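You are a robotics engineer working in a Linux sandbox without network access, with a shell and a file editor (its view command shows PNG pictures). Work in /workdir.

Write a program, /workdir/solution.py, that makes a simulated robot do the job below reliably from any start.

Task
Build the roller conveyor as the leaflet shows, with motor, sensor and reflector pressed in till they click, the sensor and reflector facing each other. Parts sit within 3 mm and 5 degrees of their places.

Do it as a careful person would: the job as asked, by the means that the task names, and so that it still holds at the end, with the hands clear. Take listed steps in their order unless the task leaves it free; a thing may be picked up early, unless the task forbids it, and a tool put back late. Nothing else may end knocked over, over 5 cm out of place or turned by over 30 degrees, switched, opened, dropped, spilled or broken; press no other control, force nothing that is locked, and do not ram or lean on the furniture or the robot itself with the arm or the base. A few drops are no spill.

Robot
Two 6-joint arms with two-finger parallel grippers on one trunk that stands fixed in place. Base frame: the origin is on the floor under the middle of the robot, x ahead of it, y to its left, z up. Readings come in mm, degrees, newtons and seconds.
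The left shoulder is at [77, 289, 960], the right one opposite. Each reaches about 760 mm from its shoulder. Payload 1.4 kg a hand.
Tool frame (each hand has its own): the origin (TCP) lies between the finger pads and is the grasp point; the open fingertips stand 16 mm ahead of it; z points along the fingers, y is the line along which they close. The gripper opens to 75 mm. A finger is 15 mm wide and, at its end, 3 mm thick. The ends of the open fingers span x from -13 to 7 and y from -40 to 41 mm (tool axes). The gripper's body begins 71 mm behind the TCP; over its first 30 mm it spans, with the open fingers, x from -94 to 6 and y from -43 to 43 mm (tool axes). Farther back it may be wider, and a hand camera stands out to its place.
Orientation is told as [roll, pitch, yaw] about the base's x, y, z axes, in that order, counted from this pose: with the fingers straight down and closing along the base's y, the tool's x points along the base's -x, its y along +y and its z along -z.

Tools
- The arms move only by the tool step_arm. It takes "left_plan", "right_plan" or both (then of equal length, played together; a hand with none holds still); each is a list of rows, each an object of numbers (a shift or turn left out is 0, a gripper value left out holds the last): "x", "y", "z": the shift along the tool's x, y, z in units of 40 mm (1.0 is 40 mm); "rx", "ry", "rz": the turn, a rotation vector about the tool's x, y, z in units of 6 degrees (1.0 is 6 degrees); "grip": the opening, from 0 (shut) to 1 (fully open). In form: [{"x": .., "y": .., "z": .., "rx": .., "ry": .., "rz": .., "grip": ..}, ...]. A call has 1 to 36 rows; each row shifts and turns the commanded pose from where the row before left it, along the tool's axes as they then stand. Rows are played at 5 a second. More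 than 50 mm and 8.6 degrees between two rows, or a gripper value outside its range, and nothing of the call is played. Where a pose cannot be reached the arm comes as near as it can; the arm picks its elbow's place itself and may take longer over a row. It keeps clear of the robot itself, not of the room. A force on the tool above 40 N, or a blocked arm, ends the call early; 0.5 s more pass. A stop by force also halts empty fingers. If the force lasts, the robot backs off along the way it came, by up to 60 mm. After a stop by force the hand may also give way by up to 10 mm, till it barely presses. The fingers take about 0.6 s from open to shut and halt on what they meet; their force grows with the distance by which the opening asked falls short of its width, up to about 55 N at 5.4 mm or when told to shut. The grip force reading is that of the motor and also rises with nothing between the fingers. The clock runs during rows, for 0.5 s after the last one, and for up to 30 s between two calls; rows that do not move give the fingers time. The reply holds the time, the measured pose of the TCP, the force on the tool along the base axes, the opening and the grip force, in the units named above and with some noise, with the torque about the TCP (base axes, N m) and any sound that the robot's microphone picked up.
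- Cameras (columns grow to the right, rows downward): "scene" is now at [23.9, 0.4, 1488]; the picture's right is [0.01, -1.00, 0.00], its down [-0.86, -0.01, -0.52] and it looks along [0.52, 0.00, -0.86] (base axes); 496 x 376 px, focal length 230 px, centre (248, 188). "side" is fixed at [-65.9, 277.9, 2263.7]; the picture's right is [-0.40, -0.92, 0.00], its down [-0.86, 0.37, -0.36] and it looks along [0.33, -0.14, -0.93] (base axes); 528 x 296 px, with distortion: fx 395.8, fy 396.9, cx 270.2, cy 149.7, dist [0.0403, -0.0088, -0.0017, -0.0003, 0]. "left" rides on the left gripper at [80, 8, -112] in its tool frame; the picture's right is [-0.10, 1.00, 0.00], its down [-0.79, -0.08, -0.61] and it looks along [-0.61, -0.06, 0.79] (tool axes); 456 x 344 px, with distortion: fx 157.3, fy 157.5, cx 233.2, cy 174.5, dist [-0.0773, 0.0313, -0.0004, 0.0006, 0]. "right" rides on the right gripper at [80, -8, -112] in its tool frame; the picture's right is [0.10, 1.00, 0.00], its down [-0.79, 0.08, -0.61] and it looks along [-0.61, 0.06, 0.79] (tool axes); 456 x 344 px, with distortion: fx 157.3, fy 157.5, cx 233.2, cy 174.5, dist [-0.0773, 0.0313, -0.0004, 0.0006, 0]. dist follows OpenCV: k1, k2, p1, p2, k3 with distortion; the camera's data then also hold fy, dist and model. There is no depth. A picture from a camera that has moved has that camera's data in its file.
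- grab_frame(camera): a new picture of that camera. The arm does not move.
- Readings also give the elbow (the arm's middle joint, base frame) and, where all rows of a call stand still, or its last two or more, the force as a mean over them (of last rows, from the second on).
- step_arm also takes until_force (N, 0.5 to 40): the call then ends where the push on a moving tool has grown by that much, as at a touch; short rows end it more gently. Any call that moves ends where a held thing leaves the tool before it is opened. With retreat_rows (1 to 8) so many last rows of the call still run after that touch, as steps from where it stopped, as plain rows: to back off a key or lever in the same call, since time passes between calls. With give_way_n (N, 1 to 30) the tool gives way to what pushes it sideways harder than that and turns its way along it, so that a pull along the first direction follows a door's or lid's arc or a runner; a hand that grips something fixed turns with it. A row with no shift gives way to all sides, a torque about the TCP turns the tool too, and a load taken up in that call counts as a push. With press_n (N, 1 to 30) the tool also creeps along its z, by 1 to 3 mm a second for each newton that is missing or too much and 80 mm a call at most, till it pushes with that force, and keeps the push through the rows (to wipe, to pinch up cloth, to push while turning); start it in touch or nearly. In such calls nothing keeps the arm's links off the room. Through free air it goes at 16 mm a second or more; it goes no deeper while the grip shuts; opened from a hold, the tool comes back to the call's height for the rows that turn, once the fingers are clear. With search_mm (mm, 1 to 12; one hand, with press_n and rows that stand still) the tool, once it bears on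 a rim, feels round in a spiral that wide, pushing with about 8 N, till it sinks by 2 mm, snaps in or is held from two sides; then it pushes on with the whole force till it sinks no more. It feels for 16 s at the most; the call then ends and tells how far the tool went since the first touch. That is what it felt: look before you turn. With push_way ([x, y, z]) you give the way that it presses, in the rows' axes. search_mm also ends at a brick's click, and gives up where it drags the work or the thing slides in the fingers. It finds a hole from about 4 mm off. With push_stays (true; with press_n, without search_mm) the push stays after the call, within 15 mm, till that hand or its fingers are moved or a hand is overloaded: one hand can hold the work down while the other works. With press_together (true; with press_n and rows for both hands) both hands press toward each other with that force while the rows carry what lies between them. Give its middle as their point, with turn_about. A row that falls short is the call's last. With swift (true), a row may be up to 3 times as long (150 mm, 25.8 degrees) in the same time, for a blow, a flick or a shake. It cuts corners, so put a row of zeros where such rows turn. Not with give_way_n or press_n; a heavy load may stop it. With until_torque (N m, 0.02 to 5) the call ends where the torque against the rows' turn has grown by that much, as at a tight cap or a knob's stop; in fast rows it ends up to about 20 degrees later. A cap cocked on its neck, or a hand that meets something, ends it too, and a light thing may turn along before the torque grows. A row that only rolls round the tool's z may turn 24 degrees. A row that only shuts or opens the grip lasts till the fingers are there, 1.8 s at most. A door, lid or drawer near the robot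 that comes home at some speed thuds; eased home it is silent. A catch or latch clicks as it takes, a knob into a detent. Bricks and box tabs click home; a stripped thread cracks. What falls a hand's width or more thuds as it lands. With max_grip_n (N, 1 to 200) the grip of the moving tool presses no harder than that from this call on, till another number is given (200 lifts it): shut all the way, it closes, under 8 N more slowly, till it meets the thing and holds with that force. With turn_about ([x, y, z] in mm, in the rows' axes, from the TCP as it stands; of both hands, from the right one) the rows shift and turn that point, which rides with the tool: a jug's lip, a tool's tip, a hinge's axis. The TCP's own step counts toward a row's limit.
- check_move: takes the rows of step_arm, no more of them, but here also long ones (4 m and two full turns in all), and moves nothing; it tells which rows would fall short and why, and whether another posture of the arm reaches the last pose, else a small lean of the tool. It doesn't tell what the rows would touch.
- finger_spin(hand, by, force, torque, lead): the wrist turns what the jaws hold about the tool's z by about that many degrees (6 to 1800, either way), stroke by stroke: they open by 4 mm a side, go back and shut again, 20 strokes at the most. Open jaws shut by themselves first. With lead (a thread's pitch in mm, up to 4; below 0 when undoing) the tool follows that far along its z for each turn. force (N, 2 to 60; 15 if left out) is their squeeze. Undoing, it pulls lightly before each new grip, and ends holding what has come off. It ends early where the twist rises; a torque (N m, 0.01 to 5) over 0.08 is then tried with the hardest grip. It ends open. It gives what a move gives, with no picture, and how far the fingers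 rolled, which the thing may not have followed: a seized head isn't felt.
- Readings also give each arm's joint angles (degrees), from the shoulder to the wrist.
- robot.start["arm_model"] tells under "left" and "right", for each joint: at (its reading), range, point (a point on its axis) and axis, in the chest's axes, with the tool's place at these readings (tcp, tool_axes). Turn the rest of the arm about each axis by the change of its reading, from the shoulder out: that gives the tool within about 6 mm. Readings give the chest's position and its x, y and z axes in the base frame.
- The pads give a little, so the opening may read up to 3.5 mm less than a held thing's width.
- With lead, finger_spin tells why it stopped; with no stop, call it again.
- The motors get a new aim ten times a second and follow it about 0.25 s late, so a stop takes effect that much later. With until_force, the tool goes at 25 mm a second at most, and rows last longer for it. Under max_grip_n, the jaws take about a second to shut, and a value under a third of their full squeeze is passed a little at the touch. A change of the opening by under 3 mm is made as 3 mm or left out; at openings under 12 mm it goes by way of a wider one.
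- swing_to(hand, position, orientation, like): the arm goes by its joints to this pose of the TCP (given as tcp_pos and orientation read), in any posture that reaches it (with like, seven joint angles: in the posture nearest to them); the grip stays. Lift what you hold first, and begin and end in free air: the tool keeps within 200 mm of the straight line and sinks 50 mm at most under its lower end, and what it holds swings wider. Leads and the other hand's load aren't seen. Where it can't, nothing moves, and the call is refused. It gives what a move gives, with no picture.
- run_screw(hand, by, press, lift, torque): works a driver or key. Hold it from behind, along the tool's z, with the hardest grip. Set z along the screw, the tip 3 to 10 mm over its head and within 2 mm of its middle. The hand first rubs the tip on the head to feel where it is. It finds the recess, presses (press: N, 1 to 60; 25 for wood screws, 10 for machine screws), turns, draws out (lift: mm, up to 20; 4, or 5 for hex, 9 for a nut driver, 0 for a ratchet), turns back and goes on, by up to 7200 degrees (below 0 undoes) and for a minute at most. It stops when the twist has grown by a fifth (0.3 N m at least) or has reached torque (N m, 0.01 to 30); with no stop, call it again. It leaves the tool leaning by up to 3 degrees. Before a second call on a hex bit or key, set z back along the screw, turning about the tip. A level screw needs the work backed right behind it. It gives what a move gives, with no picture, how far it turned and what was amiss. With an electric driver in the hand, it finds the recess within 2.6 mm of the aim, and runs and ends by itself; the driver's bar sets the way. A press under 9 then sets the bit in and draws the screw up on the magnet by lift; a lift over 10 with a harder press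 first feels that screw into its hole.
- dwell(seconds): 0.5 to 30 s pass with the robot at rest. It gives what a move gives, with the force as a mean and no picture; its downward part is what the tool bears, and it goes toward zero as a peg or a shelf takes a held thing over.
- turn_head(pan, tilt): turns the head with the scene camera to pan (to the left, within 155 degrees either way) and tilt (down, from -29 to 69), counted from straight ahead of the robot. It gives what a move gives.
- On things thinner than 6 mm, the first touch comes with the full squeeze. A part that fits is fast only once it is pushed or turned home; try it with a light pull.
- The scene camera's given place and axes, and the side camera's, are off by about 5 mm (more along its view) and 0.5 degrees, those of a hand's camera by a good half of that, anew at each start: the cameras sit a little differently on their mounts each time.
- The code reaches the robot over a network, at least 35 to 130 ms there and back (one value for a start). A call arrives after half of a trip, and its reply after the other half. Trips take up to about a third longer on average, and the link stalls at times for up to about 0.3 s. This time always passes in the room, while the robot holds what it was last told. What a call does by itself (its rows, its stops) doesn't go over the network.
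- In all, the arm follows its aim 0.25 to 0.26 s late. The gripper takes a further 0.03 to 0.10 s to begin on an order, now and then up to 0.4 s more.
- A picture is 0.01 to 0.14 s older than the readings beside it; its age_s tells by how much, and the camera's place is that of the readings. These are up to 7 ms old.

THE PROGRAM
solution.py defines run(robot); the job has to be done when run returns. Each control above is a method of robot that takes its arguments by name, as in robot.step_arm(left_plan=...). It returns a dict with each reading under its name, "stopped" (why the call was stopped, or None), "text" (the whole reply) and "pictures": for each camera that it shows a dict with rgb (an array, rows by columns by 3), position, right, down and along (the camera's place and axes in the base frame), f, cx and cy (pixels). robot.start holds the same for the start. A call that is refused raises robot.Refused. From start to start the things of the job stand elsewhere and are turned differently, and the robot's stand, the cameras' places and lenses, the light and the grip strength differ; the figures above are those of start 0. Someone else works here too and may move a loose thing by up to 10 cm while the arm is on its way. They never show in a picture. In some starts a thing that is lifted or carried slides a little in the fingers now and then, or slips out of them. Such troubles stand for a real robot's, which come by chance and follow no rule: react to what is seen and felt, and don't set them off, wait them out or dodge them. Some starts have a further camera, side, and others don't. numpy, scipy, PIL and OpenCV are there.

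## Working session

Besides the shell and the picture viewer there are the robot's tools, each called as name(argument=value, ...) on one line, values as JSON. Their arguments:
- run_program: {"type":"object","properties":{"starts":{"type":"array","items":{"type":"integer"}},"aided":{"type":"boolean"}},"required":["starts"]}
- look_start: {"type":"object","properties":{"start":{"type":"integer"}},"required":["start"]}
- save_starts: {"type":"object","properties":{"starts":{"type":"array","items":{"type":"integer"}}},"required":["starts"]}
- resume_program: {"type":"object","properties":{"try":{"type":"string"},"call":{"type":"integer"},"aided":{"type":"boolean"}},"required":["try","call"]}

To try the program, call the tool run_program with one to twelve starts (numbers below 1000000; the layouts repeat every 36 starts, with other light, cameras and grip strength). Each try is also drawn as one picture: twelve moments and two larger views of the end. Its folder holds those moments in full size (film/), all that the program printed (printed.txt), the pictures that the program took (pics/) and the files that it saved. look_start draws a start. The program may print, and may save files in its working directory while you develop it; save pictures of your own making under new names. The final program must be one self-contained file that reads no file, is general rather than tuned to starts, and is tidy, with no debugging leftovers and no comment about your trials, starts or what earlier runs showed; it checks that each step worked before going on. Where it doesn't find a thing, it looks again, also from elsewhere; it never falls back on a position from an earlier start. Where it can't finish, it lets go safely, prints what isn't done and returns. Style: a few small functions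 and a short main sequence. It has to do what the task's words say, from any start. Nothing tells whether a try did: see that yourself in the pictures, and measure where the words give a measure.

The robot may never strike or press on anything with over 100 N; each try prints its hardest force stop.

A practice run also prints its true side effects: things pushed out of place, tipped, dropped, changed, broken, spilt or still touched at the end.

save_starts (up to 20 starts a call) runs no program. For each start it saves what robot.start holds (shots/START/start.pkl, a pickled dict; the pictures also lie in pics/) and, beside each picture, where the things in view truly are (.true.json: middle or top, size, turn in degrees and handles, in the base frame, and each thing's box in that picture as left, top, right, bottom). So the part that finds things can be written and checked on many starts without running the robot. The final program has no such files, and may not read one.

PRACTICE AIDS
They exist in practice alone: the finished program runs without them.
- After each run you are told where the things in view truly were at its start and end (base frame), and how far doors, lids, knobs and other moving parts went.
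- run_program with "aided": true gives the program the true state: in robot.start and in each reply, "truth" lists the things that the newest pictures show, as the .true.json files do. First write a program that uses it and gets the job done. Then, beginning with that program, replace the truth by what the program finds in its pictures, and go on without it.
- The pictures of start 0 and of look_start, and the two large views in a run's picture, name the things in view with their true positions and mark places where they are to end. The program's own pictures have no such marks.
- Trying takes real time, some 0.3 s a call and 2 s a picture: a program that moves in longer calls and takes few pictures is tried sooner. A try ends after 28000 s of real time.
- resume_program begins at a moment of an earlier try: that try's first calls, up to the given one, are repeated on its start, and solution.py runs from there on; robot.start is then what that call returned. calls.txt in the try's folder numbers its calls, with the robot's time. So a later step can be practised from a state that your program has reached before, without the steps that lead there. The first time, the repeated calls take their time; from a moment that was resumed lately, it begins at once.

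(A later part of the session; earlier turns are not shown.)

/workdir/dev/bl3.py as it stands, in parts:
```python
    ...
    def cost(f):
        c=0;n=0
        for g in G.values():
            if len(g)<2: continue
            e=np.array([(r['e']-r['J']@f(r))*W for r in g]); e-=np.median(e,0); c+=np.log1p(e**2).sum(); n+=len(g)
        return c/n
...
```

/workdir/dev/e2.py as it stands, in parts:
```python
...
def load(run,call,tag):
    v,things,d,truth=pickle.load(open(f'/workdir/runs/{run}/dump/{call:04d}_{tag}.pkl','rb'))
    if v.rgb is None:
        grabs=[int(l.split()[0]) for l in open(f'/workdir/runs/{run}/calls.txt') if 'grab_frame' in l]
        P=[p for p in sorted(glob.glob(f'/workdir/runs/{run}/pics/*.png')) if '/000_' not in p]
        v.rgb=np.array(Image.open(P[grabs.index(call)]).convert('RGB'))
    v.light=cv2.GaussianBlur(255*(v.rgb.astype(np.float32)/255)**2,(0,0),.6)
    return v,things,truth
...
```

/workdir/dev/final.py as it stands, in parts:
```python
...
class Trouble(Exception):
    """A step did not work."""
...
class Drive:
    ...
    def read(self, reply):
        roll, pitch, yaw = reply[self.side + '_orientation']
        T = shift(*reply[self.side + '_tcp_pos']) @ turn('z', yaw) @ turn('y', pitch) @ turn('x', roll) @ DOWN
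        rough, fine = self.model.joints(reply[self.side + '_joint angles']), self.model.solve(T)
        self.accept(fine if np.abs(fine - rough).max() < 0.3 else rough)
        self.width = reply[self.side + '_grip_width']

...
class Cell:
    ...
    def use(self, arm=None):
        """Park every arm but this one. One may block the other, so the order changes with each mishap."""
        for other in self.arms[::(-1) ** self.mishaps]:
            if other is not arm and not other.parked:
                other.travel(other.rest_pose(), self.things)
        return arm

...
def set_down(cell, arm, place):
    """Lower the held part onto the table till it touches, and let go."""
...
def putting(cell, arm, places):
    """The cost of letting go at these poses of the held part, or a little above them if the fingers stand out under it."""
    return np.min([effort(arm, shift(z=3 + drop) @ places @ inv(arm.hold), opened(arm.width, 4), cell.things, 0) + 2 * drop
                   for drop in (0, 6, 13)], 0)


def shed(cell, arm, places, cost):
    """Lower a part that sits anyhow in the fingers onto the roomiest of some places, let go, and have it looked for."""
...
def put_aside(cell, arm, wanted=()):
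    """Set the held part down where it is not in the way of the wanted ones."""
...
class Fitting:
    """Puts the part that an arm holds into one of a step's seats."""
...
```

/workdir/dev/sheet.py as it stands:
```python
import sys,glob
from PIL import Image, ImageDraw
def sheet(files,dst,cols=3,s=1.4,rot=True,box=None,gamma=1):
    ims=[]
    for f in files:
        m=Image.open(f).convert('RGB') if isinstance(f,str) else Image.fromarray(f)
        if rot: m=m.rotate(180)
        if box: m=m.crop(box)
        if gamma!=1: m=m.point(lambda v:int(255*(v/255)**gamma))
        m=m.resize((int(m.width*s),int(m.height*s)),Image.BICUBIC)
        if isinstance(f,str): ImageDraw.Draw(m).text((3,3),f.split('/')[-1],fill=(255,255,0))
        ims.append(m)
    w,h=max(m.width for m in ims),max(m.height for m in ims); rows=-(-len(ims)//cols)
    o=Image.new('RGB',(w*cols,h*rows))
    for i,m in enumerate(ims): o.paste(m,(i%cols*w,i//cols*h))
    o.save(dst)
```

```bash
cd /workdir/dev; ./E <<'EOF'
sub(3, "((36, steep), (50,", "((31, steep), (50,")
sub(9, """    if arm.load.unseen > 1:
        return shed(cell, arm, places, cost)
    cost += putting(cell, arm, places)
    if not np.isfinite(cost).any():
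        raise Trouble(f'no way to put the {arm.load.kind.name} down')
    set_down(cell, cell.use(arm), places[cost.argmin()])
""", """    neatly = cost + putting(cell, arm, places)
    if arm.load.unseen > 1 or not np.isfinite(neatly).any():
        return shed(cell, arm, places, cost)
    set_down(cell, cell.use(arm), places[neatly.argmin()])
""")
sub(9, """    if np.isinf(direct.min()):
        raise Trouble(f'no way to put the {part.kind.name} down')
    fitting = Fitting(cell, arm, step, direct.argmin())
    part.failed.append(arm.grasp)
""", """    part.failed.append(arm.grasp)
    if np.isinf(direct.min()):
        return put_aside(cell, arm)
    fitting = Fitting(cell, arm, step, direct.argmin())
""")
EOF
python3 lint.py; grep -n "shaft_grasps" final.py; grep -n "class Fitting" -A32 final.py; diff final.py final_044.py | head -150
```

```text
unused: ['run']
attrs never read: set()
long [] lines 2348
[]
401:def shaft_grasps(steep):
499:              grasps(20, [(0, 88, 0)], STEEP_PITCHES) + shaft_grasps([-66])
504:                 grasps(28, [(0, 88, 0.5)], STEEP_PITCHES) + shaft_grasps([-66, -58])
1984:class Fitting:
1985-    """Puts the part that an arm holds into one of a step's seats."""
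1986-
1987-    def __init__(self, cell, arm, step, index):
1988-        self.cell, self.arm, self.step, self.index = cell, arm, step, index
1989-        self.part, self.seat, self.arms = arm.load, seats_of(cell, step)[index], [arm]
1990-        self.attempt, arm.clicked = 0, False
1991-
1992-    def locate(self):
1993-        """Measure where the seat lies for this arm."""
1994-        self.part.pose = self.arm.held
1995-        view, motion = sight_assembly(self.cell, self.arm, self.part)
1996-        self.seat = inv(motion) @ seats_of(self.cell, self.step)[self.index]
1997-        return view, motion
1998-
1999-    def views(self):
2000-        view, motion = self.locate()
2001-        return [view] + [sight_assembly(self.cell, other, self.part)[0] for other in self.arms[1:]], motion
2002-
2003-    def sight(self):
2004-        """Measure the seat, and with both cameras the part in the fingers."""
2005-        views, motion = self.views()
2006-        measure_play(self.cell, views, self.part)
2007-        sight_load(self.arm, views, self.cell.things, 3 if len(views) > 1 else 0.3, motion @ self.arm.pose)
2008-        self.seat = inv(motion) @ seats_of(self.cell, self.step)[self.index]
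2009-
2010-    def heights(self):
2011-        """How far the part's corners are above their places."""
2012-        corners = self.part.kind.shape.corners
2013-        return apply(self.arm.held, corners)[:, 2] - apply(self.seat, corners)[:, 2]
2014-
2015-    def dip(self, offset, entry, room):
2016-        """Hold the part at an offset with some room over an entry, so that the shoulder alone swings it in, and do that."""
401,406d400
< def shaft_grasps(steep):
<     """Grasps on a post's shaft. Those with a steep pitch sit low, so that the fingers' backs clear its head."""
<     return [(tool @ shift(z=-4), width, cost) for z, pitches in ((31, steep), (50, [-130, -110, -90, -76, 76, 90, 110]))
<             for tool, width, cost in grasps(14, [(0, z, 1)], pitches, (0, 90, 180, 270))]
< 
< 
451a446,447
> SHAFT_GRASPS = [(tool @ shift(z=-4), width, cost) for tool, width, cost in
>                 grasps(14, [(0, 55, 1)], STEEP_PITCHES[:4] + [-130, -110, -90, -76, 76, 90, 110, 130], (0, 90, 180, 270))]
499c495
<               grasps(20, [(0, 88, 0)], STEEP_PITCHES) + shaft_grasps([-66])
---
>               grasps(20, [(0, 88, 0)], STEEP_PITCHES) + SHAFT_GRASPS
504c500
<                  grasps(28, [(0, 88, 0.5)], STEEP_PITCHES) + shaft_grasps([-66, -58])
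---
>                  grasps(28, [(0, 88, 0.5)], STEEP_PITCHES) + SHAFT_GRASPS
526d521
<         self.unseen = 0          # how often in a row it has not shown in the fingers as it should
1858d1852
<         part.unseen += 1
1860c1854
<     arm.hold, part.unseen = inv(tool) @ part.pose, 0
---
>     arm.hold = inv(tool) @ part.pose
1896,1916d1889
< def shed(cell, arm, places, cost):
<     """Lower a part that sits anyhow in the fingers onto the roomiest of some places, let go, and have it looked for."""
<     part, reach = arm.load, arm.load.kind.shape.radius
<     tools = flat(*places[:, :2, 3].T, TABLE + 22, yaw_of(places)) @ DOWN
<     cost += effort(arm, tools, 75, cell.things) - clearance(moved(tools, np.array([(0, 0, 0, reach)])), cell.things, 0) / 2
<     if not np.isfinite(cost).any():
<         raise Trouble(f'no way to put the {part.kind.name} down')
<     tool = tools[cost.argmin()]
<     hover_over(cell.use(arm), tool, reach + 20, arm.width, cell.things)
<     with contextlib.suppress(Trouble):
<         for height in np.linspace(reach, 0, int(reach / 6)):
<             lower(arm, tool, height, 0)
<             if arm.pose[2, 3] > tool[2, 3] + height + 8:
<                 break
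<     part.pose, arm.load = arm.held, None
<     cell.lose(part)
<     arm.relax()
<     arm.grip(75)
<     arm.rise(60)
< 
< 
1920,1923c1893,1896
<     neatly = cost + putting(cell, arm, places)
<     if arm.load.unseen > 1 or not np.isfinite(neatly).any():
<         return shed(cell, arm, places, cost)
<     set_down(cell, cell.use(arm), places[neatly.argmin()])
---
>     cost += putting(cell, arm, places)
>     if not np.isfinite(cost).any():
>         raise Trouble(f'no way to put the {arm.load.kind.name} down')
>     set_down(cell, cell.use(arm), places[cost.argmin()])
2187d2159
<     part.failed.append(arm.grasp)
2189c2161
<         return put_aside(cell, arm)
---
>         raise Trouble(f'no way to put the {part.kind.name} down')
2190a2163
>     part.failed.append(arm.grasp)
2285,2286d2257
<         elif arm.load and abs(arm.width - arm.load.kind.widths[arm.grasp]) > 6:
<             arm.load.unseen += 2
2299c2270
<     if arm.load.kind is step.kind and arm.load.unseen < 2:
---
>     if arm.load.kind is step.kind:
```

```bash
cd /workdir; cp dev/final.py solution.py; cp dev/final.py dev/final_047.py; python3 -c "import ast;ast.parse(open('solution.py').read())"
```

```text
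(no output)
```

run_program(starts=[213,214,215,216,217,218,219,220,221,222,223,224], aided=false)

```text
start 213: the program ran to its end; ended at 1936 s after 1039 calls; force stops 0; side effects: none; picture: runs/047_start213/film.png
truly, at the start (base frame, mm): conveyor bed middle [406.0, 57.0, 752.0], turned 155.0 degrees; side frame middle [445.0, 354.0, 775.0], turned 93.0 degrees; guide rail middle [284.0, 468.0, 748.0], turned 111.0 degrees; side frame middle [545.0, 402.0, 775.0], turned -81.0 degrees; guide rail middle [357.0, 412.0, 748.0], turned -87.0 degrees; drive roller middle [386.0, -291.0, 759.0], turned -81.0 degrees; steel roller middle [549.0, -405.0, 751.0], turned 101.0 degrees; steel roller middle [586.0, -221.0, 751.0], turned -176.0 degrees; steel roller middle [415.0, -457.0, 751.0], turned -160.0 degrees; steel roller middle [270.0, -317.0, 751.0], turned 150.0 degrees; end stop middle [505.0, -354.0, 770.0], turned -84.0 degrees; gear motor middle [476.0, -135.0, 754.0], turned 22.0 degrees; light sensor middle [506.0, -228.0, 800.0], turned -85.0 degrees; reflector middle [511.0, -293.0, 800.0], turned -85.0 degrees; roller cradle middle [379.0, -246.0, 746.0], turned -81.0 degrees; post stand middle [508.0, -261.0, 749.0], turned -85.0 degrees
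truly, at the end (base frame, mm): conveyor bed middle [406.0, 57.0, 752.0], turned 155.0 degrees; side frame middle [381.0, 5.0, 786.0], turned -25.0 degrees; guide rail middle [426.0, 99.0, 817.0], turned -25.0 degrees; side frame middle [430.0, 109.0, 786.0], turned 155.0 degrees; guide rail middle [386.0, 15.0, 817.0], turned 155.0 degrees; drive roller middle [478.0, 22.0, 796.0], turned -25.0 degrees; steel roller middle [370.0, 75.0, 796.0], turned 154.0 degrees; steel roller middle [333.0, 90.0, 796.0], turned -25.0 degrees; steel roller middle [441.0, 40.0, 796.0], turned -25.0 degrees; steel roller middle [405.0, 56.0, 796.0], turned 155.0 degrees; end stop middle [310.0, 102.0, 807.0], turned -26.0 degrees; gear motor middle [474.0, 16.0, 768.0], turned 155.0 degrees; light sensor middle [407.0, 153.0, 803.0], turned 155.0 degrees; reflector middle [332.0, -5.0, 803.0], turned 155.0 degrees; roller cradle middle [379.0, -246.0, 746.0], turned -81.0 degrees
the conveyor is built

start 214: the program ran to its end; ended at 1751 s after 915 calls; force stops 0; side effects: none; picture: runs/047_start214/film.png
truly, at the start (base frame, mm): conveyor bed middle [389.0, -1.0, 752.0], turned 159.0 degrees; side frame middle [421.0, 292.0, 775.0], turned -92.0 degrees; guide rail middle [280.0, 438.0, 748.0], turned 123.0 degrees; side frame middle [557.0, 337.0, 775.0], turned 137.0 degrees; guide rail middle [375.0, 301.0, 748.0], turned -91.0 degrees; drive roller middle [347.0, -331.0, 759.0], turned -89.0 degrees; steel roller middle [497.0, -499.0, 751.0], turned -61.0 degrees; steel roller middle [247.0, -286.0, 751.0], turned -20.0 degrees; steel roller middle [345.0, -243.0, 759.0], turned -89.0 degrees; steel roller middle [373.0, -484.0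, 751.0], turned 79.0 degrees; end stop middle [565.0, -421.0, 770.0], turned -87.0 degrees; gear motor middle [552.0, -180.0, 757.0], turned -89.0 degrees; light sensor middle [578.0, -278.0, 800.0], turned -66.0 degrees; reflector middle [604.0, -338.0, 800.0], turned -66.0 degrees; roller cradle middle [346.0, -286.0, 746.0], turned -89.0 degrees; post stand middle [591.0, -308.0, 749.0], turned -66.0 degrees
truly, at the end (base frame, mm): conveyor bed middle [389.0, -1.0, 752.0], turned 159.0 degrees; side frame middle [367.0, -54.0, 786.0], turned -21.0 degrees; guide rail middle [406.0, 43.0, 817.0], turned 159.0 degrees; side frame middle [410.0, 54.0, 786.0], turned 159.0 degrees; guide rail middle [372.0, -43.0, 817.0], turned 159.0 degrees; drive roller middle [463.0, -30.0, 796.0], turned -22.0 degrees; steel roller middle [388.0, -2.0, 796.0], turned -22.0 degrees; steel roller middle [351.0, 13.0, 796.0], turned -22.0 degrees; steel roller middle [313.0, 27.0, 796.0], turned -22.0 degrees; steel roller middle [426.0, -16.0, 796.0], turned 158.0 degrees; end stop middle [289.0, 38.0, 807.0], turned -21.0 degrees; gear motor middle [461.0, -37.0, 768.0], turned 158.0 degrees; light sensor middle [384.0, 95.0, 803.0], turned 159.0 degrees; reflector middle [320.0, -68.0, 803.0], turned 158.0 degrees; roller cradle middle [346.0, -287.0, 746.0], turned -89.0 degrees
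trying again: the side frame is not where it was
the conveyor is built

start 215: the program ran to its end; ended at 1871 s after 1159 calls; force stops 0; side effects: none; picture: runs/047_start215/film.png
truly, at the start (base frame, mm): conveyor bed middle [485.0, -55.0, 752.0], turned -92.0 degrees; side frame middle [479.0, 239.0, 775.0], turned -90.0 degrees; guide rail middle [353.0, 294.0, 748.0], turned -67.0 degrees; side frame middle [629.0, 374.0, 775.0], turned -25.0 degrees; guide rail middle [305.0, 58.0, 748.0], turned 87.0 degrees; drive roller middle [292.0, -419.0, 751.0], turned 168.0 degrees; steel roller middle [668.0, -355.0, 751.0], turned 3.0 degrees; steel roller middle [387.0, -293.0, 759.0], turned -84.0 degrees; steel roller middle [691.0, -463.0, 751.0], turned -127.0 degrees; steel roller middle [279.0, -151.0, 751.0], turned -4.0 degrees; end stop middle [552.0, -475.0, 770.0], turned -76.0 degrees; gear motor middle [563.0, -230.0, 757.0], turned -90.0 degrees; light sensor middle [550.0, -292.0, 800.0], turned -86.0 degrees; reflector middle [554.0, -357.0, 800.0], turned -86.0 degrees; roller cradle middle [396.0, -379.0, 746.0], turned -84.0 degrees; post stand middle [551.0, -325.0, 749.0], turned -86.0 degrees
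truly, at the end (base frame, mm): conveyor bed middle [485.0, -55.0, 752.0], turned -92.0 degrees; side frame middle [542.0, -56.0, 786.0], turned 89.0 degrees; guide rail middle [439.0, -53.0, 817.0], turned -92.0 degrees; side frame middle [428.0, -52.0, 786.0], turned -92.0 degrees; guide rail middle [530.0, -56.0, 817.0], turned 89.0 degrees; drive roller middle [487.0, 25.0, 796.0], turned -92.0 degrees; steel roller middle [482.0, -134.0, 796.0], turned 88.0 degrees; steel roller middle [484.0, -55.0, 796.0], turned -92.0 degrees; steel roller middle [483.0, -95.0, 796.0], turned -92.0 degrees; steel roller middle [485.0, -14.0, 796.0], turned -92.0 degrees; end stop middle [482.0, -160.0, 807.0], turned -92.0 degrees; gear motor middle [495.0, 25.0, 768.0], turned -91.0 degrees; light sensor middle [397.0, -92.0, 803.0], turned -92.0 degrees; reflector middle [572.0, -97.0, 803.0], turned -92.0 degrees; roller cradle middle [396.0, -379.0, 746.0], turned -84.0 degrees
trying again: the guide rail does not go in
the conveyor is built

start 216: the program ran to its end; ended at 1792 s after 985 calls; force stops 0; side effects: none; picture: runs/047_start216/film.png
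truly, at the start (base frame, mm): conveyor bed middle [445.0, -1.0, 752.0], turned -85.0 degrees; side frame middle [452.0, 310.0, 775.0], turned -82.0 degrees; guide rail middle [287.0, 340.0, 748.0], turned 55.0 degrees; side frame middle [644.0, 374.0, 775.0], turned 116.0 degrees; guide rail middle [385.0, 346.0, 748.0], turned -90.0 degrees; drive roller middle [475.0, -486.0, 751.0], turned 98.0 degrees; steel roller middle [258.0, -290.0, 751.0], turned -180.0 degrees; steel roller middle [286.0, -128.0, 751.0], turned 167.0 degrees; steel roller middle [373.0, -249.0, 759.0], turned -90.0 degrees; steel roller middle [571.0, -265.0, 751.0], turned 166.0 degrees; end stop middle [385.0, -441.0, 770.0], turned -96.0 degrees; gear motor middle [641.0, -377.0, 754.0], turned -37.0 degrees; light sensor middle [493.0, -261.0, 800.0], turned -83.0 degrees; reflector middle [500.0, -325.0, 800.0], turned -83.0 degrees; roller cradle middle [373.0, -292.0, 746.0], turned -90.0 degrees; post stand middle [496.0, -293.0, 749.0], turned -83.0 degrees
truly, at the end (base frame, mm): conveyor bed middle [445.0, -1.0, 752.0], turned -85.0 degrees; side frame middle [503.0, 4.0, 786.0], turned 95.0 degrees; guide rail middle [491.0, 3.0, 817.0], turned -85.0 degrees; side frame middle [387.0, -6.0, 786.0], turned -85.0 degrees; guide rail middle [398.0, -5.0, 817.0], turned 95.0 degrees; drive roller middle [437.0, 78.0, 796.0], turned 95.0 degrees; steel roller middle [443.0, -2.0, 796.0], turned 95.0 degrees; steel roller middle [440.0, 38.0, 796.0], turned 95.0 degrees; steel roller middle [452.0, -81.0, 796.0], turned -85.0 degrees; steel roller middle [450.0, -41.0, 796.0], turned 95.0 degrees; end stop middle [454.0, -107.0, 807.0], turned -85.0 degrees; gear motor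 middle [446.0, 79.0, 768.0], turned -85.0 degrees; light sensor middle [362.0, -49.0, 803.0], turned -85.0 degrees; reflector middle [536.0, -34.0, 803.0], turned -85.0 degrees; roller cradle middle [373.0, -292.0, 746.0], turned -90.0 degrees
the conveyor is built

start 217: the program ran to its end; ended at 1680 s after 851 calls; force stops 0; side effects: none; picture: runs/047_start217/film.png
truly, at the start (base frame, mm): conveyor bed middle [348.0, 99.0, 752.0], turned 172.0 degrees; side frame middle [405.0, 369.0, 775.0], turned -85.0 degrees; guide rail middle [231.0, 402.0, 748.0], turned -79.0 degrees; side frame middle [592.0, 405.0, 775.0], turned 31.0 degrees; guide rail middle [284.0, 374.0, 748.0], turned -93.0 degrees; drive roller middle [296.0, -331.0, 759.0], turned -95.0 degrees; steel roller middle [478.0, -445.0, 751.0], turned -160.0 degrees; steel roller middle [352.0, -71.0, 751.0], turned -100.0 degrees; steel roller middle [191.0, -189.0, 751.0], turned 16.0 degrees; steel roller middle [420.0, -451.0, 751.0], turned -179.0 degrees; end stop middle [597.0, -336.0, 770.0], turned -125.0 degrees; gear motor middle [545.0, -232.0, 754.0], turned 54.0 degrees; light sensor middle [449.0, -193.0, 800.0], turned -104.0 degrees; reflector middle [433.0, -256.0, 800.0], turned -104.0 degrees; post stand middle [440.0, -225.0, 749.0], turned -104.0 degrees; roller cradle middle [300.0, -286.0, 746.0], turned -95.0 degrees
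truly, at the end (base frame, mm): conveyor bed middle [348.0, 99.0, 752.0], turned 172.0 degrees; side frame middle [340.0, 42.0, 786.0], turned -7.0 degrees; guide rail middle [354.0, 145.0, 817.0], turned 173.0 degrees; side frame middle [356.0, 156.0, 786.0], turned 172.0 degrees; guide rail middle [342.0, 54.0, 817.0], turned 173.0 degrees; drive roller middle [427.0, 89.0, 796.0], turned -8.0 degrees; steel roller middle [387.0, 94.0, 796.0], turned -8.0 degrees; steel roller middle [308.0, 103.0, 796.0], turned -7.0 degrees; steel roller middle [268.0, 108.0, 796.0], turned 172.0 degrees; steel roller middle [349.0, 100.0, 796.0], turned -8.0 degrees; end stop middle [243.0, 112.0, 807.0], turned -8.0 degrees; gear motor middle [427.0, 80.0, 768.0], turned 172.0 degrees; light sensor middle [320.0, 191.0, 803.0], turned 172.0 degrees; reflector middle [297.0, 17.0, 803.0], turned 172.0 degrees; roller cradle middle [300.0, -286.0, 746.0], turned -95.0 degrees
the conveyor is built

start 218: the program ran to its end; ended at 1858 s after 1017 calls; force stops 0; side effects: none; picture: runs/047_start218/film.png
truly, at the start (base frame, mm): conveyor bed middle [425.0, 52.0, 752.0], turned -99.0 degrees; side frame middle [446.0, 394.0, 775.0], turned -93.0 degrees; guide rail middle [257.0, 179.0, 748.0], turned 81.0 degrees; side frame middle [603.0, 424.0, 775.0], turned -131.0 degrees; guide rail middle [366.0, 363.0, 748.0], turned -74.0 degrees; drive roller middle [356.0, -333.0, 759.0], turned -100.0 degrees; steel roller middle [349.0, -377.0, 759.0], turned -100.0 degrees; steel roller middle [464.0, -518.0, 751.0], turned 53.0 degrees; steel roller middle [696.0, -230.0, 751.0], turned 82.0 degrees; steel roller middle [248.0, -112.0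, 751.0], turned 176.0 degrees; end stop middle [527.0, -410.0, 770.0], turned -93.0 degrees; gear motor middle [517.0, -178.0, 754.0], turned 115.0 degrees; light sensor middle [507.0, -267.0, 800.0], turned -92.0 degrees; reflector middle [504.0, -332.0, 800.0], turned -92.0 degrees; roller cradle middle [364.0, -289.0, 746.0], turned -100.0 degrees; post stand middle [505.0, -299.0, 749.0], turned -92.0 degrees
truly, at the end (base frame, mm): conveyor bed middle [425.0, 52.0, 752.0], turned -99.0 degrees; side frame middle [482.0, 43.0, 786.0], turned 81.0 degrees; guide rail middle [379.0, 60.0, 817.0], turned 81.0 degrees; side frame middle [368.0, 61.0, 786.0], turned -99.0 degrees; guide rail middle [471.0, 45.0, 817.0], turned -99.0 degrees; drive roller middle [437.0, 131.0, 796.0], turned -99.0 degrees; steel roller middle [418.0, 13.0, 796.0], turned -99.0 degrees; steel roller middle [426.0, 52.0, 796.0], turned 81.0 degrees; steel roller middle [411.0, -27.0, 796.0], turned 81.0 degrees; steel roller middle [430.0, 92.0, 796.0], turned -99.0 degrees; end stop middle [409.0, -53.0, 807.0], turned -99.0 degrees; gear motor middle [445.0, 130.0, 768.0], turned -99.0 degrees; light sensor middle [333.0, 26.0, 803.0], turned -99.0 degrees; reflector middle [506.0, -1.0, 803.0], turned -99.0 degrees; roller cradle middle [365.0, -288.0, 746.0], turned -100.0 degrees
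the conveyor is built

start 219: the program ran to its end; ended at 1565 s after 820 calls; force stops 0; side effects: none; picture: runs/047_start219/film.png
truly, at the start (base frame, mm): conveyor bed middle [438.0, 58.0, 752.0], turned -89.0 degrees; side frame middle [426.0, 386.0, 775.0], turned -93.0 degrees; guide rail middle [464.0, 234.0, 748.0], turned 3.0 degrees; side frame middle [695.0, 440.0, 775.0], turned 142.0 degrees; guide rail middle [294.0, 328.0, 748.0], turned -66.0 degrees; drive roller middle [378.0, -270.0, 759.0], turned -88.0 degrees; steel roller middle [335.0, -402.0, 751.0], turned -70.0 degrees; steel roller middle [266.0, 169.0, 751.0], turned -140.0 degrees; steel roller middle [276.0, -167.0, 751.0], turned 162.0 degrees; steel roller middle [530.0, -447.0, 751.0], turned -131.0 degrees; end stop middle [623.0, -333.0, 770.0], turned -68.0 degrees; gear motor middle [282.0, -24.0, 754.0], turned -11.0 degrees; light sensor middle [526.0, -222.0, 800.0], turned -95.0 degrees; reflector middle [519.0, -287.0, 800.0], turned -95.0 degrees; roller cradle middle [377.0, -224.0, 746.0], turned -88.0 degrees; post stand middle [522.0, -255.0, 749.0], turned -95.0 degrees
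truly, at the end (base frame, mm): conveyor bed middle [438.0, 58.0, 752.0], turned -89.0 degrees; side frame middle [496.0, 59.0, 786.0], turned 91.0 degrees; guide rail middle [484.0, 59.0, 817.0], turned -89.0 degrees; side frame middle [380.0, 57.0, 786.0], turned -89.0 degrees; guide rail middle [392.0, 58.0, 817.0], turned -89.0 degrees; drive roller middle [437.0, 138.0, 796.0], turned -89.0 degrees; steel roller middle [439.0, 18.0, 796.0], turned -89.0 degrees; steel roller middle [437.0, 98.0, 796.0], turned -89.0 degrees; steel roller middle [440.0, -22.0, 796.0], turned 91.0 degrees; steel roller middle [438.0, 58.0, 796.0], turned -89.0 degrees; end stop middle [439.0, -48.0, 807.0], turned -89.0 degrees; gear motor middle [444.0, 138.0, 768.0], turned -89.0 degrees; light sensor middle [352.0, 16.0, 803.0], turned -89.0 degrees; reflector middle [527.0, 20.0, 803.0], turned -89.0 degrees; roller cradle middle [377.0, -224.0, 746.0], turned -88.0 degrees
the conveyor is built

start 220: the program ran to its end; ended at 5772 s after 2069 calls; force stops 0; side effects: none; picture: runs/047_start220/film.png
truly, at the start (base frame, mm): conveyor bed middle [512.0, 184.0, 752.0], turned -95.0 degrees; side frame middle [479.0, 522.0, 775.0], turned -91.0 degrees; guide rail middle [334.0, 362.0, 748.0], turned -79.0 degrees; side frame middle [609.0, 537.0, 775.0], turned -93.0 degrees; guide rail middle [533.0, 516.0, 748.0], turned -96.0 degrees; drive roller middle [515.0, -340.0, 751.0], turned 40.0 degrees; steel roller middle [415.0, -234.0, 759.0], turned -90.0 degrees; steel roller middle [415.0, -58.0, 759.0], turned -90.0 degrees; steel roller middle [306.0, -76.0, 751.0], turned -135.0 degrees; steel roller middle [415.0, -146.0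, 759.0], turned -90.0 degrees; end stop middle [562.0, -250.0, 770.0], turned -104.0 degrees; gear motor middle [573.0, -26.0, 754.0], turned 61.0 degrees; light sensor middle [560.0, -109.0, 800.0], turned -83.0 degrees; reflector middle [567.0, -174.0, 800.0], turned -83.0 degrees; roller cradle middle [415.0, -145.0, 746.0], turned -90.0 degrees; conveyor leaflet middle [790.0, 153.0, 873.0], turned -81.0 degrees
truly, at the end (base frame, mm): conveyor bed middle [512.0, 184.0, 752.0], turned -95.0 degrees; side frame middle [569.0, 178.0, 786.0], turned 85.0 degrees; guide rail middle [557.0, 179.0, 817.0], turned -95.0 degrees; side frame middle [455.0, 189.0, 786.0], turned -95.0 degrees; guide rail middle [467.0, 187.0, 817.0], turned 85.0 degrees; drive roller middle [520.0, 263.0, 796.0], turned -95.0 degrees; steel roller middle [509.0, 144.0, 796.0], turned -95.0 degrees; steel roller middle [512.0, 183.0, 796.0], turned -96.0 degrees; steel roller middle [516.0, 223.0, 796.0], turned -95.0 degrees; steel roller middle [505.0, 104.0, 796.0], turned -95.0 degrees; end stop middle [502.0, 78.0, 807.0], turned -95.0 degrees; gear motor middle [527.0, 263.0, 768.0], turned -95.0 degrees; light sensor middle [421.0, 152.0, 803.0], turned -95.0 degrees; reflector middle [393.0, 228.0, 756.0], turned 95.0 degrees
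trying again: the right arm does not reach
trying again: the bed is not where it was
trying again: the bed is not where it was
trying again: no reflector is to be found
trying again: no reflector is to be found
trying again: no reflector is to be found
trying again: no reflector is to be found
trying again: no reflector is to be found
trying again: no reflector is to be found
trying again: no reflector is to be found
trying again: no reflector is to be found
trying again: no reflector is to be found
not finished: the reflector is not in its place

start 221: the program ran to its end; ended at 1802 s after 924 calls; force stops 0; side effects: none; picture: runs/047_start221/film.png
truly, at the start (base frame, mm): conveyor bed middle [372.0, 32.0, 752.0], turned 168.0 degrees; side frame middle [441.0, 319.0, 775.0], turned -88.0 degrees; guide rail middle [355.0, 397.0, 748.0], turned 78.0 degrees; side frame middle [590.0, 417.0, 775.0], turned 67.0 degrees; guide rail middle [275.0, 311.0, 748.0], turned 76.0 degrees; drive roller middle [527.0, -507.0, 751.0], turned -10.0 degrees; steel roller middle [316.0, -452.0, 751.0], turned 119.0 degrees; steel roller middle [497.0, -176.0, 751.0], turned -54.0 degrees; steel roller middle [355.0, -237.0, 759.0], turned -89.0 degrees; steel roller middle [250.0, -277.0, 751.0], turned 168.0 degrees; end stop middle [571.0, -407.0, 770.0], turned -81.0 degrees; gear motor middle [648.0, -335.0, 754.0], turned -173.0 degrees; light sensor middle [510.0, -271.0, 800.0], turned -101.0 degrees; reflector middle [496.0, -335.0, 800.0], turned -101.0 degrees; roller cradle middle [355.0, -280.0, 746.0], turned -89.0 degrees; conveyor leaflet middle [699.0, -32.0, 873.0], turned -80.0 degrees
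truly, at the end (base frame, mm): conveyor bed middle [372.0, 32.0, 752.0], turned 168.0 degrees; side frame middle [360.0, -25.0, 786.0], turned -12.0 degrees; guide rail middle [363.0, -13.0, 817.0], turned -12.0 degrees; side frame middle [384.0, 89.0, 786.0], turned 168.0 degrees; guide rail middle [382.0, 78.0, 817.0], turned -12.0 degrees; drive roller middle [450.0, 15.0, 796.0], turned 168.0 degrees; steel roller middle [411.0, 22.0, 796.0], turned 168.0 degrees; steel roller middle [372.0, 31.0, 796.0], turned -13.0 degrees; steel roller middle [294.0, 47.0, 796.0], turned -12.0 degrees; steel roller middle [332.0, 39.0, 796.0], turned 168.0 degrees; end stop middle [268.0, 53.0, 807.0], turned -12.0 degrees; gear motor middle [449.0, 8.0, 768.0], turned 168.0 degrees; light sensor middle [351.0, 125.0, 803.0], turned 168.0 degrees; reflector middle [315.0, -46.0, 803.0], turned 168.0 degrees; roller cradle middle [355.0, -281.0, 746.0], turned -89.0 degrees
the conveyor is built

start 222: the program ran to its end; ended at 2852 s after 1261 calls; force stops 0; side effects: none; picture: runs/047_start222/film.png
truly, at the start (base frame, mm): conveyor bed middle [377.0, 101.0, 752.0], turned -92.0 degrees; side frame middle [393.0, 442.0, 775.0], turned -96.0 degrees; guide rail middle [259.0, 358.0, 748.0], turned 78.0 degrees; side frame middle [569.0, 455.0, 775.0], turned 27.0 degrees; guide rail middle [192.0, 504.0, 748.0], turned 82.0 degrees; drive roller middle [242.0, -130.0, 751.0], turned -173.0 degrees; steel roller middle [315.0, -284.0, 759.0], turned -90.0 degrees; steel roller middle [202.0, 10.0, 751.0], turned 28.0 degrees; steel roller middle [608.0, -168.0, 751.0], turned -8.0 degrees; steel roller middle [430.0, -406.0, 751.0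], turned -93.0 degrees; end stop middle [409.0, -342.0, 770.0], turned -87.0 degrees; gear motor middle [389.0, -116.0, 754.0], turned -56.0 degrees; light sensor middle [465.0, -161.0, 800.0], turned -83.0 degrees; reflector middle [471.0, -225.0, 800.0], turned -83.0 degrees; roller cradle middle [315.0, -195.0, 746.0], turned -90.0 degrees; post stand middle [468.0, -193.0, 749.0], turned -83.0 degrees
truly, at the end (base frame, mm): conveyor bed middle [377.0, 101.0, 752.0], turned -92.0 degrees; side frame middle [435.0, 98.0, 786.0], turned 88.0 degrees; guide rail middle [423.0, 98.0, 817.0], turned -92.0 degrees; side frame middle [319.0, 103.0, 786.0], turned -92.0 degrees; guide rail middle [330.0, 102.0, 817.0], turned -92.0 degrees; drive roller middle [378.0, 180.0, 796.0], turned -93.0 degrees; steel roller middle [377.0, 101.0, 796.0], turned -92.0 degrees; steel roller middle [373.0, 21.0, 796.0], turned 87.0 degrees; steel roller middle [374.0, 61.0, 796.0], turned -93.0 degrees; steel roller middle [377.0, 141.0, 796.0], turned -92.0 degrees; end stop middle [371.0, -5.0, 807.0], turned -92.0 degrees; gear motor middle [388.0, 180.0, 768.0], turned -92.0 degrees; light sensor middle [288.0, 64.0, 803.0], turned -92.0 degrees; reflector middle [464.0, 58.0, 803.0], turned -91.0 degrees; roller cradle middle [315.0, -195.0, 746.0], turned -90.0 degrees
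trying again: the left arm was held up
trying again: the motor is not where it was
trying again: the motor lies another way round
trying again: the left arm was held up
trying again: the side frame is not where it was
trying again: the side frame is not where it was
trying again: no side frame is to be found
the conveyor is built

start 223: the program ran to its end; ended at 1929 s after 1003 calls; force stops 0; side effects: none; picture: runs/047_start223/film.png
truly, at the start (base frame, mm): conveyor bed middle [468.0, 194.0, 752.0], turned -2.0 degrees; side frame middle [499.0, 461.0, 775.0], turned -89.0 degrees; guide rail middle [412.0, 429.0, 748.0], turned 88.0 degrees; side frame middle [694.0, 501.0, 775.0], turned -176.0 degrees; guide rail middle [306.0, 535.0, 748.0], turned 100.0 degrees; drive roller middle [329.0, -168.0, 751.0], turned -4.0 degrees; steel roller middle [279.0, -96.0, 751.0], turned -7.0 degrees; steel roller middle [639.0, -360.0, 751.0], turned 25.0 degrees; steel roller middle [530.0, -338.0, 751.0], turned -139.0 degrees; steel roller middle [668.0, -237.0, 751.0], turned -161.0 degrees; end stop middle [544.0, -228.0, 770.0], turned -104.0 degrees; gear motor middle [351.0, 20.0, 754.0], turned 142.0 degrees; light sensor middle [575.0, -79.0, 800.0], turned -112.0 degrees; reflector middle [550.0, -139.0, 800.0], turned -112.0 degrees; roller cradle middle [415.0, -145.0, 746.0], turned -90.0 degrees
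truly, at the end (base frame, mm): conveyor bed middle [450.0, 197.0, 752.0], turned 2.0 degrees; side frame middle [449.0, 255.0, 786.0], turned -178.0 degrees; guide rail middle [452.0, 152.0, 817.0], turned 2.0 degrees; side frame middle [453.0, 140.0, 786.0], turned 2.0 degrees; guide rail middle [449.0, 244.0, 817.0], turned 2.0 degrees; drive roller middle [371.0, 195.0, 796.0], turned 2.0 degrees; steel roller middle [411.0, 197.0, 796.0], turned 2.0 degrees; steel roller middle [490.0, 199.0, 796.0], turned 2.0 degrees; steel roller middle [451.0, 196.0, 796.0], turned 2.0 degrees; steel roller middle [530.0, 203.0, 796.0], turned -178.0 degrees; end stop middle [556.0, 202.0, 807.0], turned -178.0 degrees; gear motor middle [370.0, 202.0, 768.0], turned 2.0 degrees; light sensor middle [494.0, 112.0, 803.0], turned 3.0 degrees; reflector middle [487.0, 287.0, 803.0], turned 2.0 degrees
the conveyor is built

start 224: the program ran to its end; ended at 1709 s after 907 calls; force stops 0; side effects: none; picture: runs/047_start224/film.png
truly, at the start (base frame, mm): conveyor bed middle [431.0, 117.0, 752.0], turned 92.0 degrees; side frame middle [452.0, 419.0, 775.0], turned -87.0 degrees; guide rail middle [356.0, 455.0, 748.0], turned -78.0 degrees; side frame middle [529.0, 452.0, 775.0], turned -85.0 degrees; guide rail middle [257.0, 407.0, 748.0], turned 95.0 degrees; drive roller middle [377.0, -215.0, 759.0], turned -79.0 degrees; steel roller middle [373.0, -411.0, 751.0], turned -110.0 degrees; steel roller middle [252.0, -107.0, 751.0], turned 157.0 degrees; steel roller middle [360.0, -128.0, 759.0], turned -79.0 degrees; steel roller middle [588.0, -406.0, 751.0], turned 111.0 degrees; end stop middle [635.0, -282.0, 770.0], turned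 -80.0 degrees; gear motor middle [270.0, -223.0, 754.0], turned 127.0 degrees; light sensor middle [520.0, -82.0, 800.0], turned -113.0 degrees; reflector middle [494.0, -141.0, 800.0], turned -113.0 degrees; roller cradle middle [368.0, -170.0, 746.0], turned -79.0 degrees; post stand middle [507.0, -111.0, 749.0], turned -113.0 degrees
truly, at the end (base frame, mm): conveyor bed middle [431.0, 117.0, 752.0], turned 92.0 degrees; side frame middle [488.0, 119.0, 786.0], turned 92.0 degrees; guide rail middle [476.0, 118.0, 817.0], turned 92.0 degrees; side frame middle [373.0, 116.0, 786.0], turned -88.0 degrees; guide rail middle [385.0, 115.0, 817.0], turned -88.0 degrees; drive roller middle [433.0, 37.0, 796.0], turned -88.0 degrees; steel roller middle [431.0, 77.0, 796.0], turned -88.0 degrees; steel roller middle [430.0, 117.0, 796.0], turned 92.0 degrees; steel roller middle [428.0, 197.0, 796.0], turned 92.0 degrees; steel roller middle [429.0, 157.0, 796.0], turned 92.0 degrees; end stop middle [426.0, 223.0, 807.0], turned 91.0 degrees; gear motor middle [425.0, 37.0, 768.0], turned 92.0 degrees; light sensor middle [517.0, 160.0, 803.0], turned 92.0 degrees; reflector middle [342.0, 155.0, 803.0], turned 91.0 degrees
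the conveyor is built
```

```bash
cd /workdir/dev; python3 ck2.py <<'EOF'
213 406 57 752 155 381 5 786 -25 426 99 817 -25 430 109 786 155 386 15 817 155 478 22 796 -25 370 75 796 154 333 90 796 -25 441 40 796 -25 405 56 796 155 310 102 807 -26 474 16 768 155 407 153 803 155 332 -5 803 155
214 389 -1 752 159 367 -54 786 -21 406 43 817 159 410 54 786 159 372 -43 817 159 463 -30 796 -22 388 -2 796 -22 351 13 796 -22 313 27 796 -22 426 -16 796 158 289 38 807 -21 461 -37 768 158 384 95 803 159 320 -68 803 158
215 485 -55 752 -92 542 -56 786 89 439 -53 817 -92 428 -52 786 -92 530 -56 817 89 487 25 796 -92 482 -134 796 88 484 -55 796 -92 483 -95 796 -92 485 -14 796 -92 482 -160 807 -92 495 25 768 -91 397 -92 803 -92 572 -97 803 -92
216 445 -1 752 -85 503 4 786 95 491 3 817 -85 387 -6 786 -85 398 -5 817 95 437 78 796 95 443 -2 796 95 440 38 796 95 452 -81 796 -85 450 -41 796 95 454 -107 807 -85 446 79 768 -85 362 -49 803 -85 536 -34 803 -85
217 348 99 752 172 340 42 786 -7 354 145 817 173 356 156 786 172 342 54 817 173 427 89 796 -8 387 94 796 -8 308 103 796 -7 268 108 796 172 349 100 796 -8 243 112 807 -8 427 80 768 172 320 191 803 172 297 17 803 172
218 425 52 752 -99 482 43 786 81 379 60 817 81 368 61 786 -99 471 45 817 -99 437 131 796 -99 418 13 796 -99 426 52 796 81 411 -27 796 81 430 92 796 -99 409 -53 807 -99 445 130 768 -99 333 26 803 -99 506 -1 803 -99
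219 438 58 752 -89 496 59 786 91 484 59 817 -89 380 57 786 -89 392 58 817 -89 437 138 796 -89 439 18 796 -89 437 98 796 -89 440 -22 796 91 438 58 796 -89 439 -48 807 -89 444 138 768 -89 352 16 803 -89 527 20 803 -89
220 512 184 752 -95 569 178 786 85 557 179 817 -95 455 189 786 -95 467 187 817 85 520 263 796 -95 509 144 796 -95 512 183 796 -96 516 223 796 -95 505 104 796 -95 502 78 807 -95 527 263 768 -95 421 152 803 -95 393 228 756 95
221 372 32 752 168 360 -25 786 -12 363 -13 817 -12 384 89 786 168 382 78 817 -12 450 15 796 168 411 22 796 168 372 31 796 -13 294 47 796 -12 332 39 796 168 268 53 807 -12 449 8 768 168 351 125 803 168 315 -46 803 168
222 377 101 752 -92 435 98 786 88 423 98 817 -92 319 103 786 -92 330 102 817 -92 378 180 796 -93 377 101 796 -92 373 21 796 87 374 61 796 -93 377 141 796 -92 371 -5 807 -92 388 180 768 -92 288 64 803 -92 464 58 803 -91
223 450 197 752 2 449 255 786 -178 452 152 817 2 453 140 786 2 449 244 817 2 371 195 796 2 411 197 796 2 490 199 796 2 451 196 796 2 530 203 796 -178 556 202 807 -178 370 202 768 2 494 112 803 3 487 287 803 2
224 431 117 752 92 488 119 786 92 476 118 817 92 373 116 786 -88 385 115 817 -88 433 37 796 -88 431 77 796 -88 430 117 796 92 428 197 796 92 429 157 796 92 426 223 807 91 425 37 768 92 517 160 803 92 342 155 803 91
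EOF
cd /workdir/runs/047_start220; wc -l calls.txt; ls pics | wc -l; ls film; cat printed.txt | head; grep -n "sound\|click\|thud" calls.txt | head
```

```text
213 OK  max 1.4 mm (roller) 1 deg | 0.4 0.5 0.6 0.5 0.9 0.9 1.4 1.2 1.4 0.3 1.1 0.3 0.5
214 OK  max 1.7 mm (roller) 1 deg | 1.4 1.2 1.4 1.0 0.6 1.4 0.8 1.7 0.6 1.4 1.0 0.7 0.6
215 OK  max 1.5 mm (roller) 1 deg | 0.8 0.7 1.5 1.0 0.2 1.2 1.0 0.9 1.5 1.0 0.8 0.8 0.5
216 OK  max 2.2 mm (roller) 0 deg | 0.8 0.3 0.8 1.2 1.0 2.2 1.6 0.4 1.4 0.7 0.5 0.6 1.2
217 OK  max 1.6 mm (roller) 1 deg | 0.5 0.4 0.5 0.6 0.5 0.7 1.3 1.6 1.4 0.8 0.8 0.2 0.1
218 OK  max 1.6 mm (roller) 0 deg | 0.2 1.0 0.2 0.6 0.4 1.0 1.0 1.6 1.3 0.5 0.8 0.6 0.3
219 OK  max 1.0 mm (stop) 0 deg | 0.5 0.1 0.5 0.9 0.5 0.2 0.2 0.5 0.0 1.0 1.0 0.8 0.4
220 BAD max 227.7 mm (refl) 170 deg | 0.5 1.0 0.6 1.6 0.7 0.9 1.0 0.8 0.8 0.5 1.1 0.6 227.7
221 OK  max 1.9 mm (roller) 1 deg | 0.8 0.3 0.8 1.2 0.8 1.9 1.0 1.3 1.4 0.5 0.7 0.9 0.1
222 OK  max 2.3 mm (drive) 1 deg | 1.0 1.2 0.6 1.3 2.3 0.0 0.9 1.5 1.5 1.9 0.8 0.4 0.7
223 OK  max 2.7 mm (roller) 1 deg | 1.5 1.0 0.7 1.4 1.6 1.9 0.3 1.4 2.7 0.6 0.3 0.8 0.8
224 OK  max 1.5 mm (stop) 1 deg | 0.5 1.1 1.1 0.5 0.7 1.3 1.0 0.4 0.7 1.5 0.3 0.2 1.0
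2069 calls.txt
1288
00_0s.png
01_166s.png
02_475s.png
03_1137s.png
04_1909s.png
05_2603s.png
06_2904s.png
07_3678s.png
08_4343s.png
09_4948s.png
10_5350s.png
11_5772s.png
trying again: the right arm does not reach
trying again: the bed is not where it was
trying again: the bed is not where it was
trying again: no reflector is to be found
trying again: no reflector is to be found
trying again: no reflector is to be found
trying again: no reflector is to be found
trying again: no reflector is to be found
trying again: no reflector is to be found
trying again: no reflector is to be found
```

View /workdir/runs/047_start220/film.png

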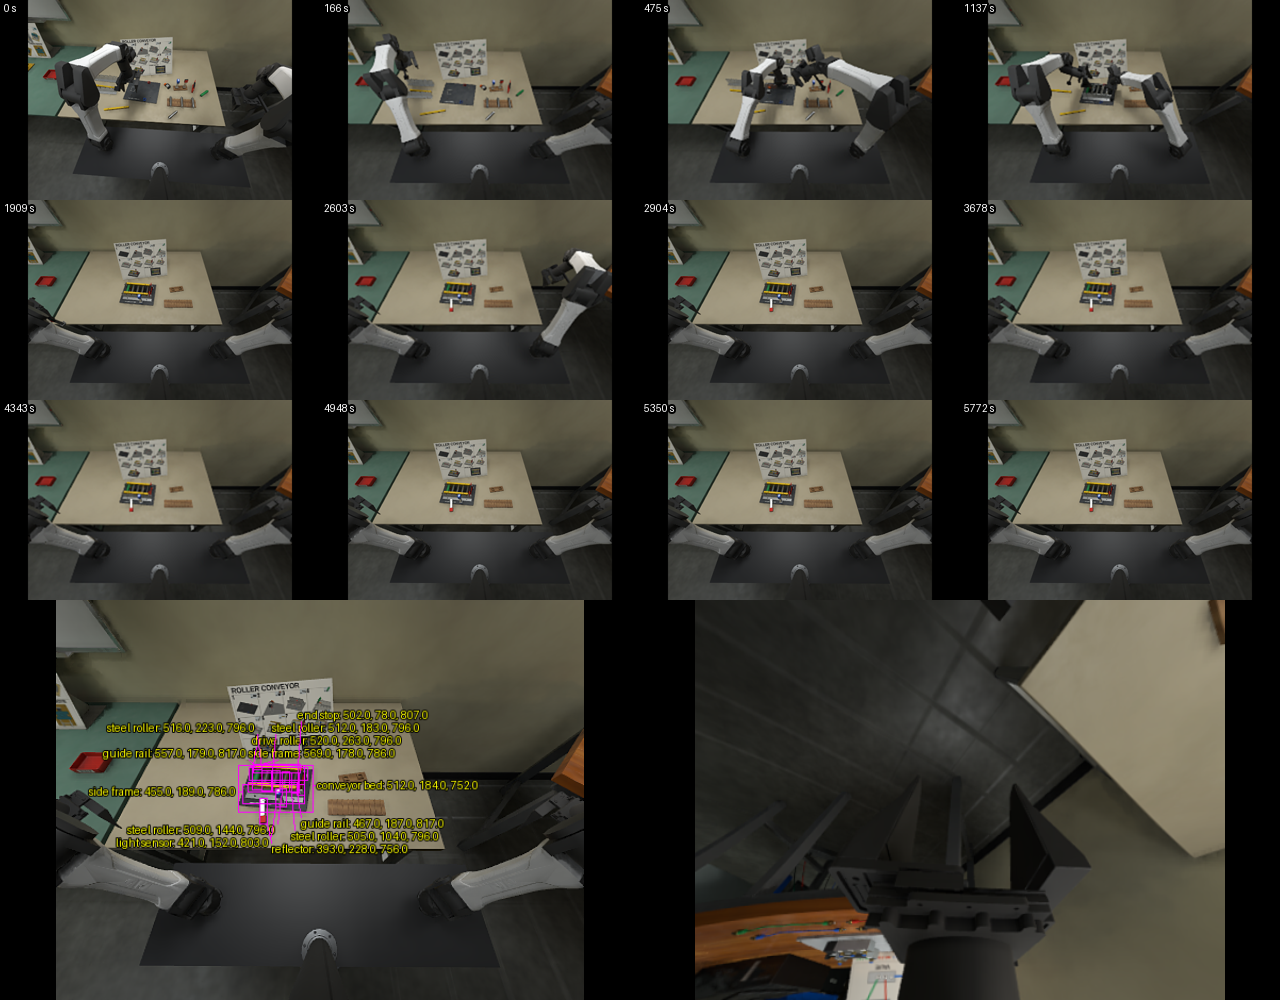

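```bash
cd /workdir/runs/047_start220; sed -n '1,3p' calls.txt | cut -c1-220; awk '{print}' calls.txt | grep -n -i "stop\|refus\|thud\|click\|left the\|block" | cut -c1-200 | head -20; echo; awk 'NR>=980 && NR<=1300 && NR%12==0' calls.txt | cut -c1-110; ls; ls pics | sed -n '1,6p'
```

```text
1 1.6 s swing_to
2 2.9 s swing_to
3 4.0 s turn_head

984 1848.2 s step_arm
996 1875.3 s grab_frame
1008 1889.1 s grab_frame
1020 1928.6 s grab_frame
1032 1945.0 s step_arm
1044 1968.2 s step_arm
1056 1996.2 s swing_to
1068 2021.5 s grab_frame
1080 2065.5 s swing_to
1092 2118.6 s swing_to
1104 2161.8 s grab_frame
1116 2221.2 s step_arm
1128 2268.8 s swing_to
1140 2316.7 s step_arm
1152 2353.7 s grab_frame
1164 2410.2 s swing_to
1176 2446.9 s grab_frame
1188 2483.5 s grab_frame
1200 2536.6 s grab_frame
1212 2585.9 s swing_to
1224 2633.8 s step_arm
1236 2675.0 s grab_frame
1248 2724.4 s swing_to
1260 2771.6 s step_arm
1272 2822.8 s step_arm
1284 2869.6 s swing_to
1296 2902.5 s turn_head
calls.txt
film
film.png
pics
printed.txt
solution.py
000_left.json
000_left.png
000_right.json
000_right.png
000_scene.json
000_scene.png
```

```bash
cd /workdir; cmp solution.py dev/final_047.py && echo same; grep -n -i "dbg\|open(\|pickle\|truth\|start [0-9]\|run [0-9]\|TODO\|imwrite\|sys.path" solution.py | head; grep -n "^import\|^from" solution.py; grep -n "print(" solution.py; sed -n 1,30p dev/pic.py
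```

```text
same
2:import contextlib
3:import copy
4:import functools
5:import itertools
6:import re
7:from collections import namedtuple
9:import cv2
10:import numpy as np
11:from numpy.linalg import inv, norm
2320:            print('trying again:', trouble)
2344:        print('the conveyor is built')
2346:        print('not finished:', trouble)
import sys,glob,re,numpy as np
from PIL import Image
from sheet import sheet
def pic(run,call):
    d=f'/workdir/runs/{run}'; calls=[int(l.split()[0]) for l in open(d+'/calls.txt') if 'grab_frame' in l]
    fs=sorted((f for f in glob.glob(d+'/pics/*.png') if not f.split('/')[-1].startswith('000')),key=lambda f:int(f.split('/')[-1].split('_')[0]))
    return fs[calls.index(call)]
if __name__=='__main__':
    ims=[]
    for a in sys.argv[3:]:
        run,c=a.split(':'); f=pic(run.replace('s','_start'),int(c)); im=np.array(Image.open(f).convert('RGB')); ims.append(im if 'scene' in f else np.ascontiguousarray(im[::-1,::-1]))
    sheet(ims,'/workdir/view/a.png',int(sys.argv[1]),float(sys.argv[2]),False)
```

```bash
cd /workdir/dev; python3 - <<'EOF'
import glob
d='/workdir/runs/047_start220'
rows=[l.split() for l in open(d+'/calls.txt')]
calls=[(int(r[0]),float(r[1])) for r in rows if 'grab_frame' in r]
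fs=sorted((f for f in glob.glob(d+'/pics/*.png') if not f.split('/')[-1].startswith('000')),key=lambda f:int(f.split('/')[-1].split('_')[0]))
print(len(calls),len(fs))
print(' '.join(f"{c}@{int(t)}{f.split('_')[-1][0]}" for (c,t),f in zip(calls,fs) if 1640<t<2130))
EOF
```

```text
640 640
887@1644r 890@1653r 892@1656r 894@1658r 897@1662r 900@1673r 912@1703l 915@1708l 917@1711l 919@1713l 922@1717l 927@1735l 928@1735r 930@1738l 932@1740l 934@1741l 936@1743l 938@1745l 940@1747l 942@1749l 952@1773s 955@1783l 967@1811r 970@1815r 976@1833l 979@1842l 981@1844l 983@1846l 986@1850l 991@1870l 992@1870r 994@1873l 996@1875l 998@1876l 1000@1877l 1008@1889l 1015@1909s 1020@1928l 1021@1928r 1023@1931l 1025@1932l 1027@1934l 1033@1945l 1049@1975l 1054@1991r 1057@1996r 1062@2010l 1065@2016l 1068@2021l 1071@2026l 1075@2044s 1078@2053l 1083@2070r 1085@2085r 1090@2105l 1093@2118l
```

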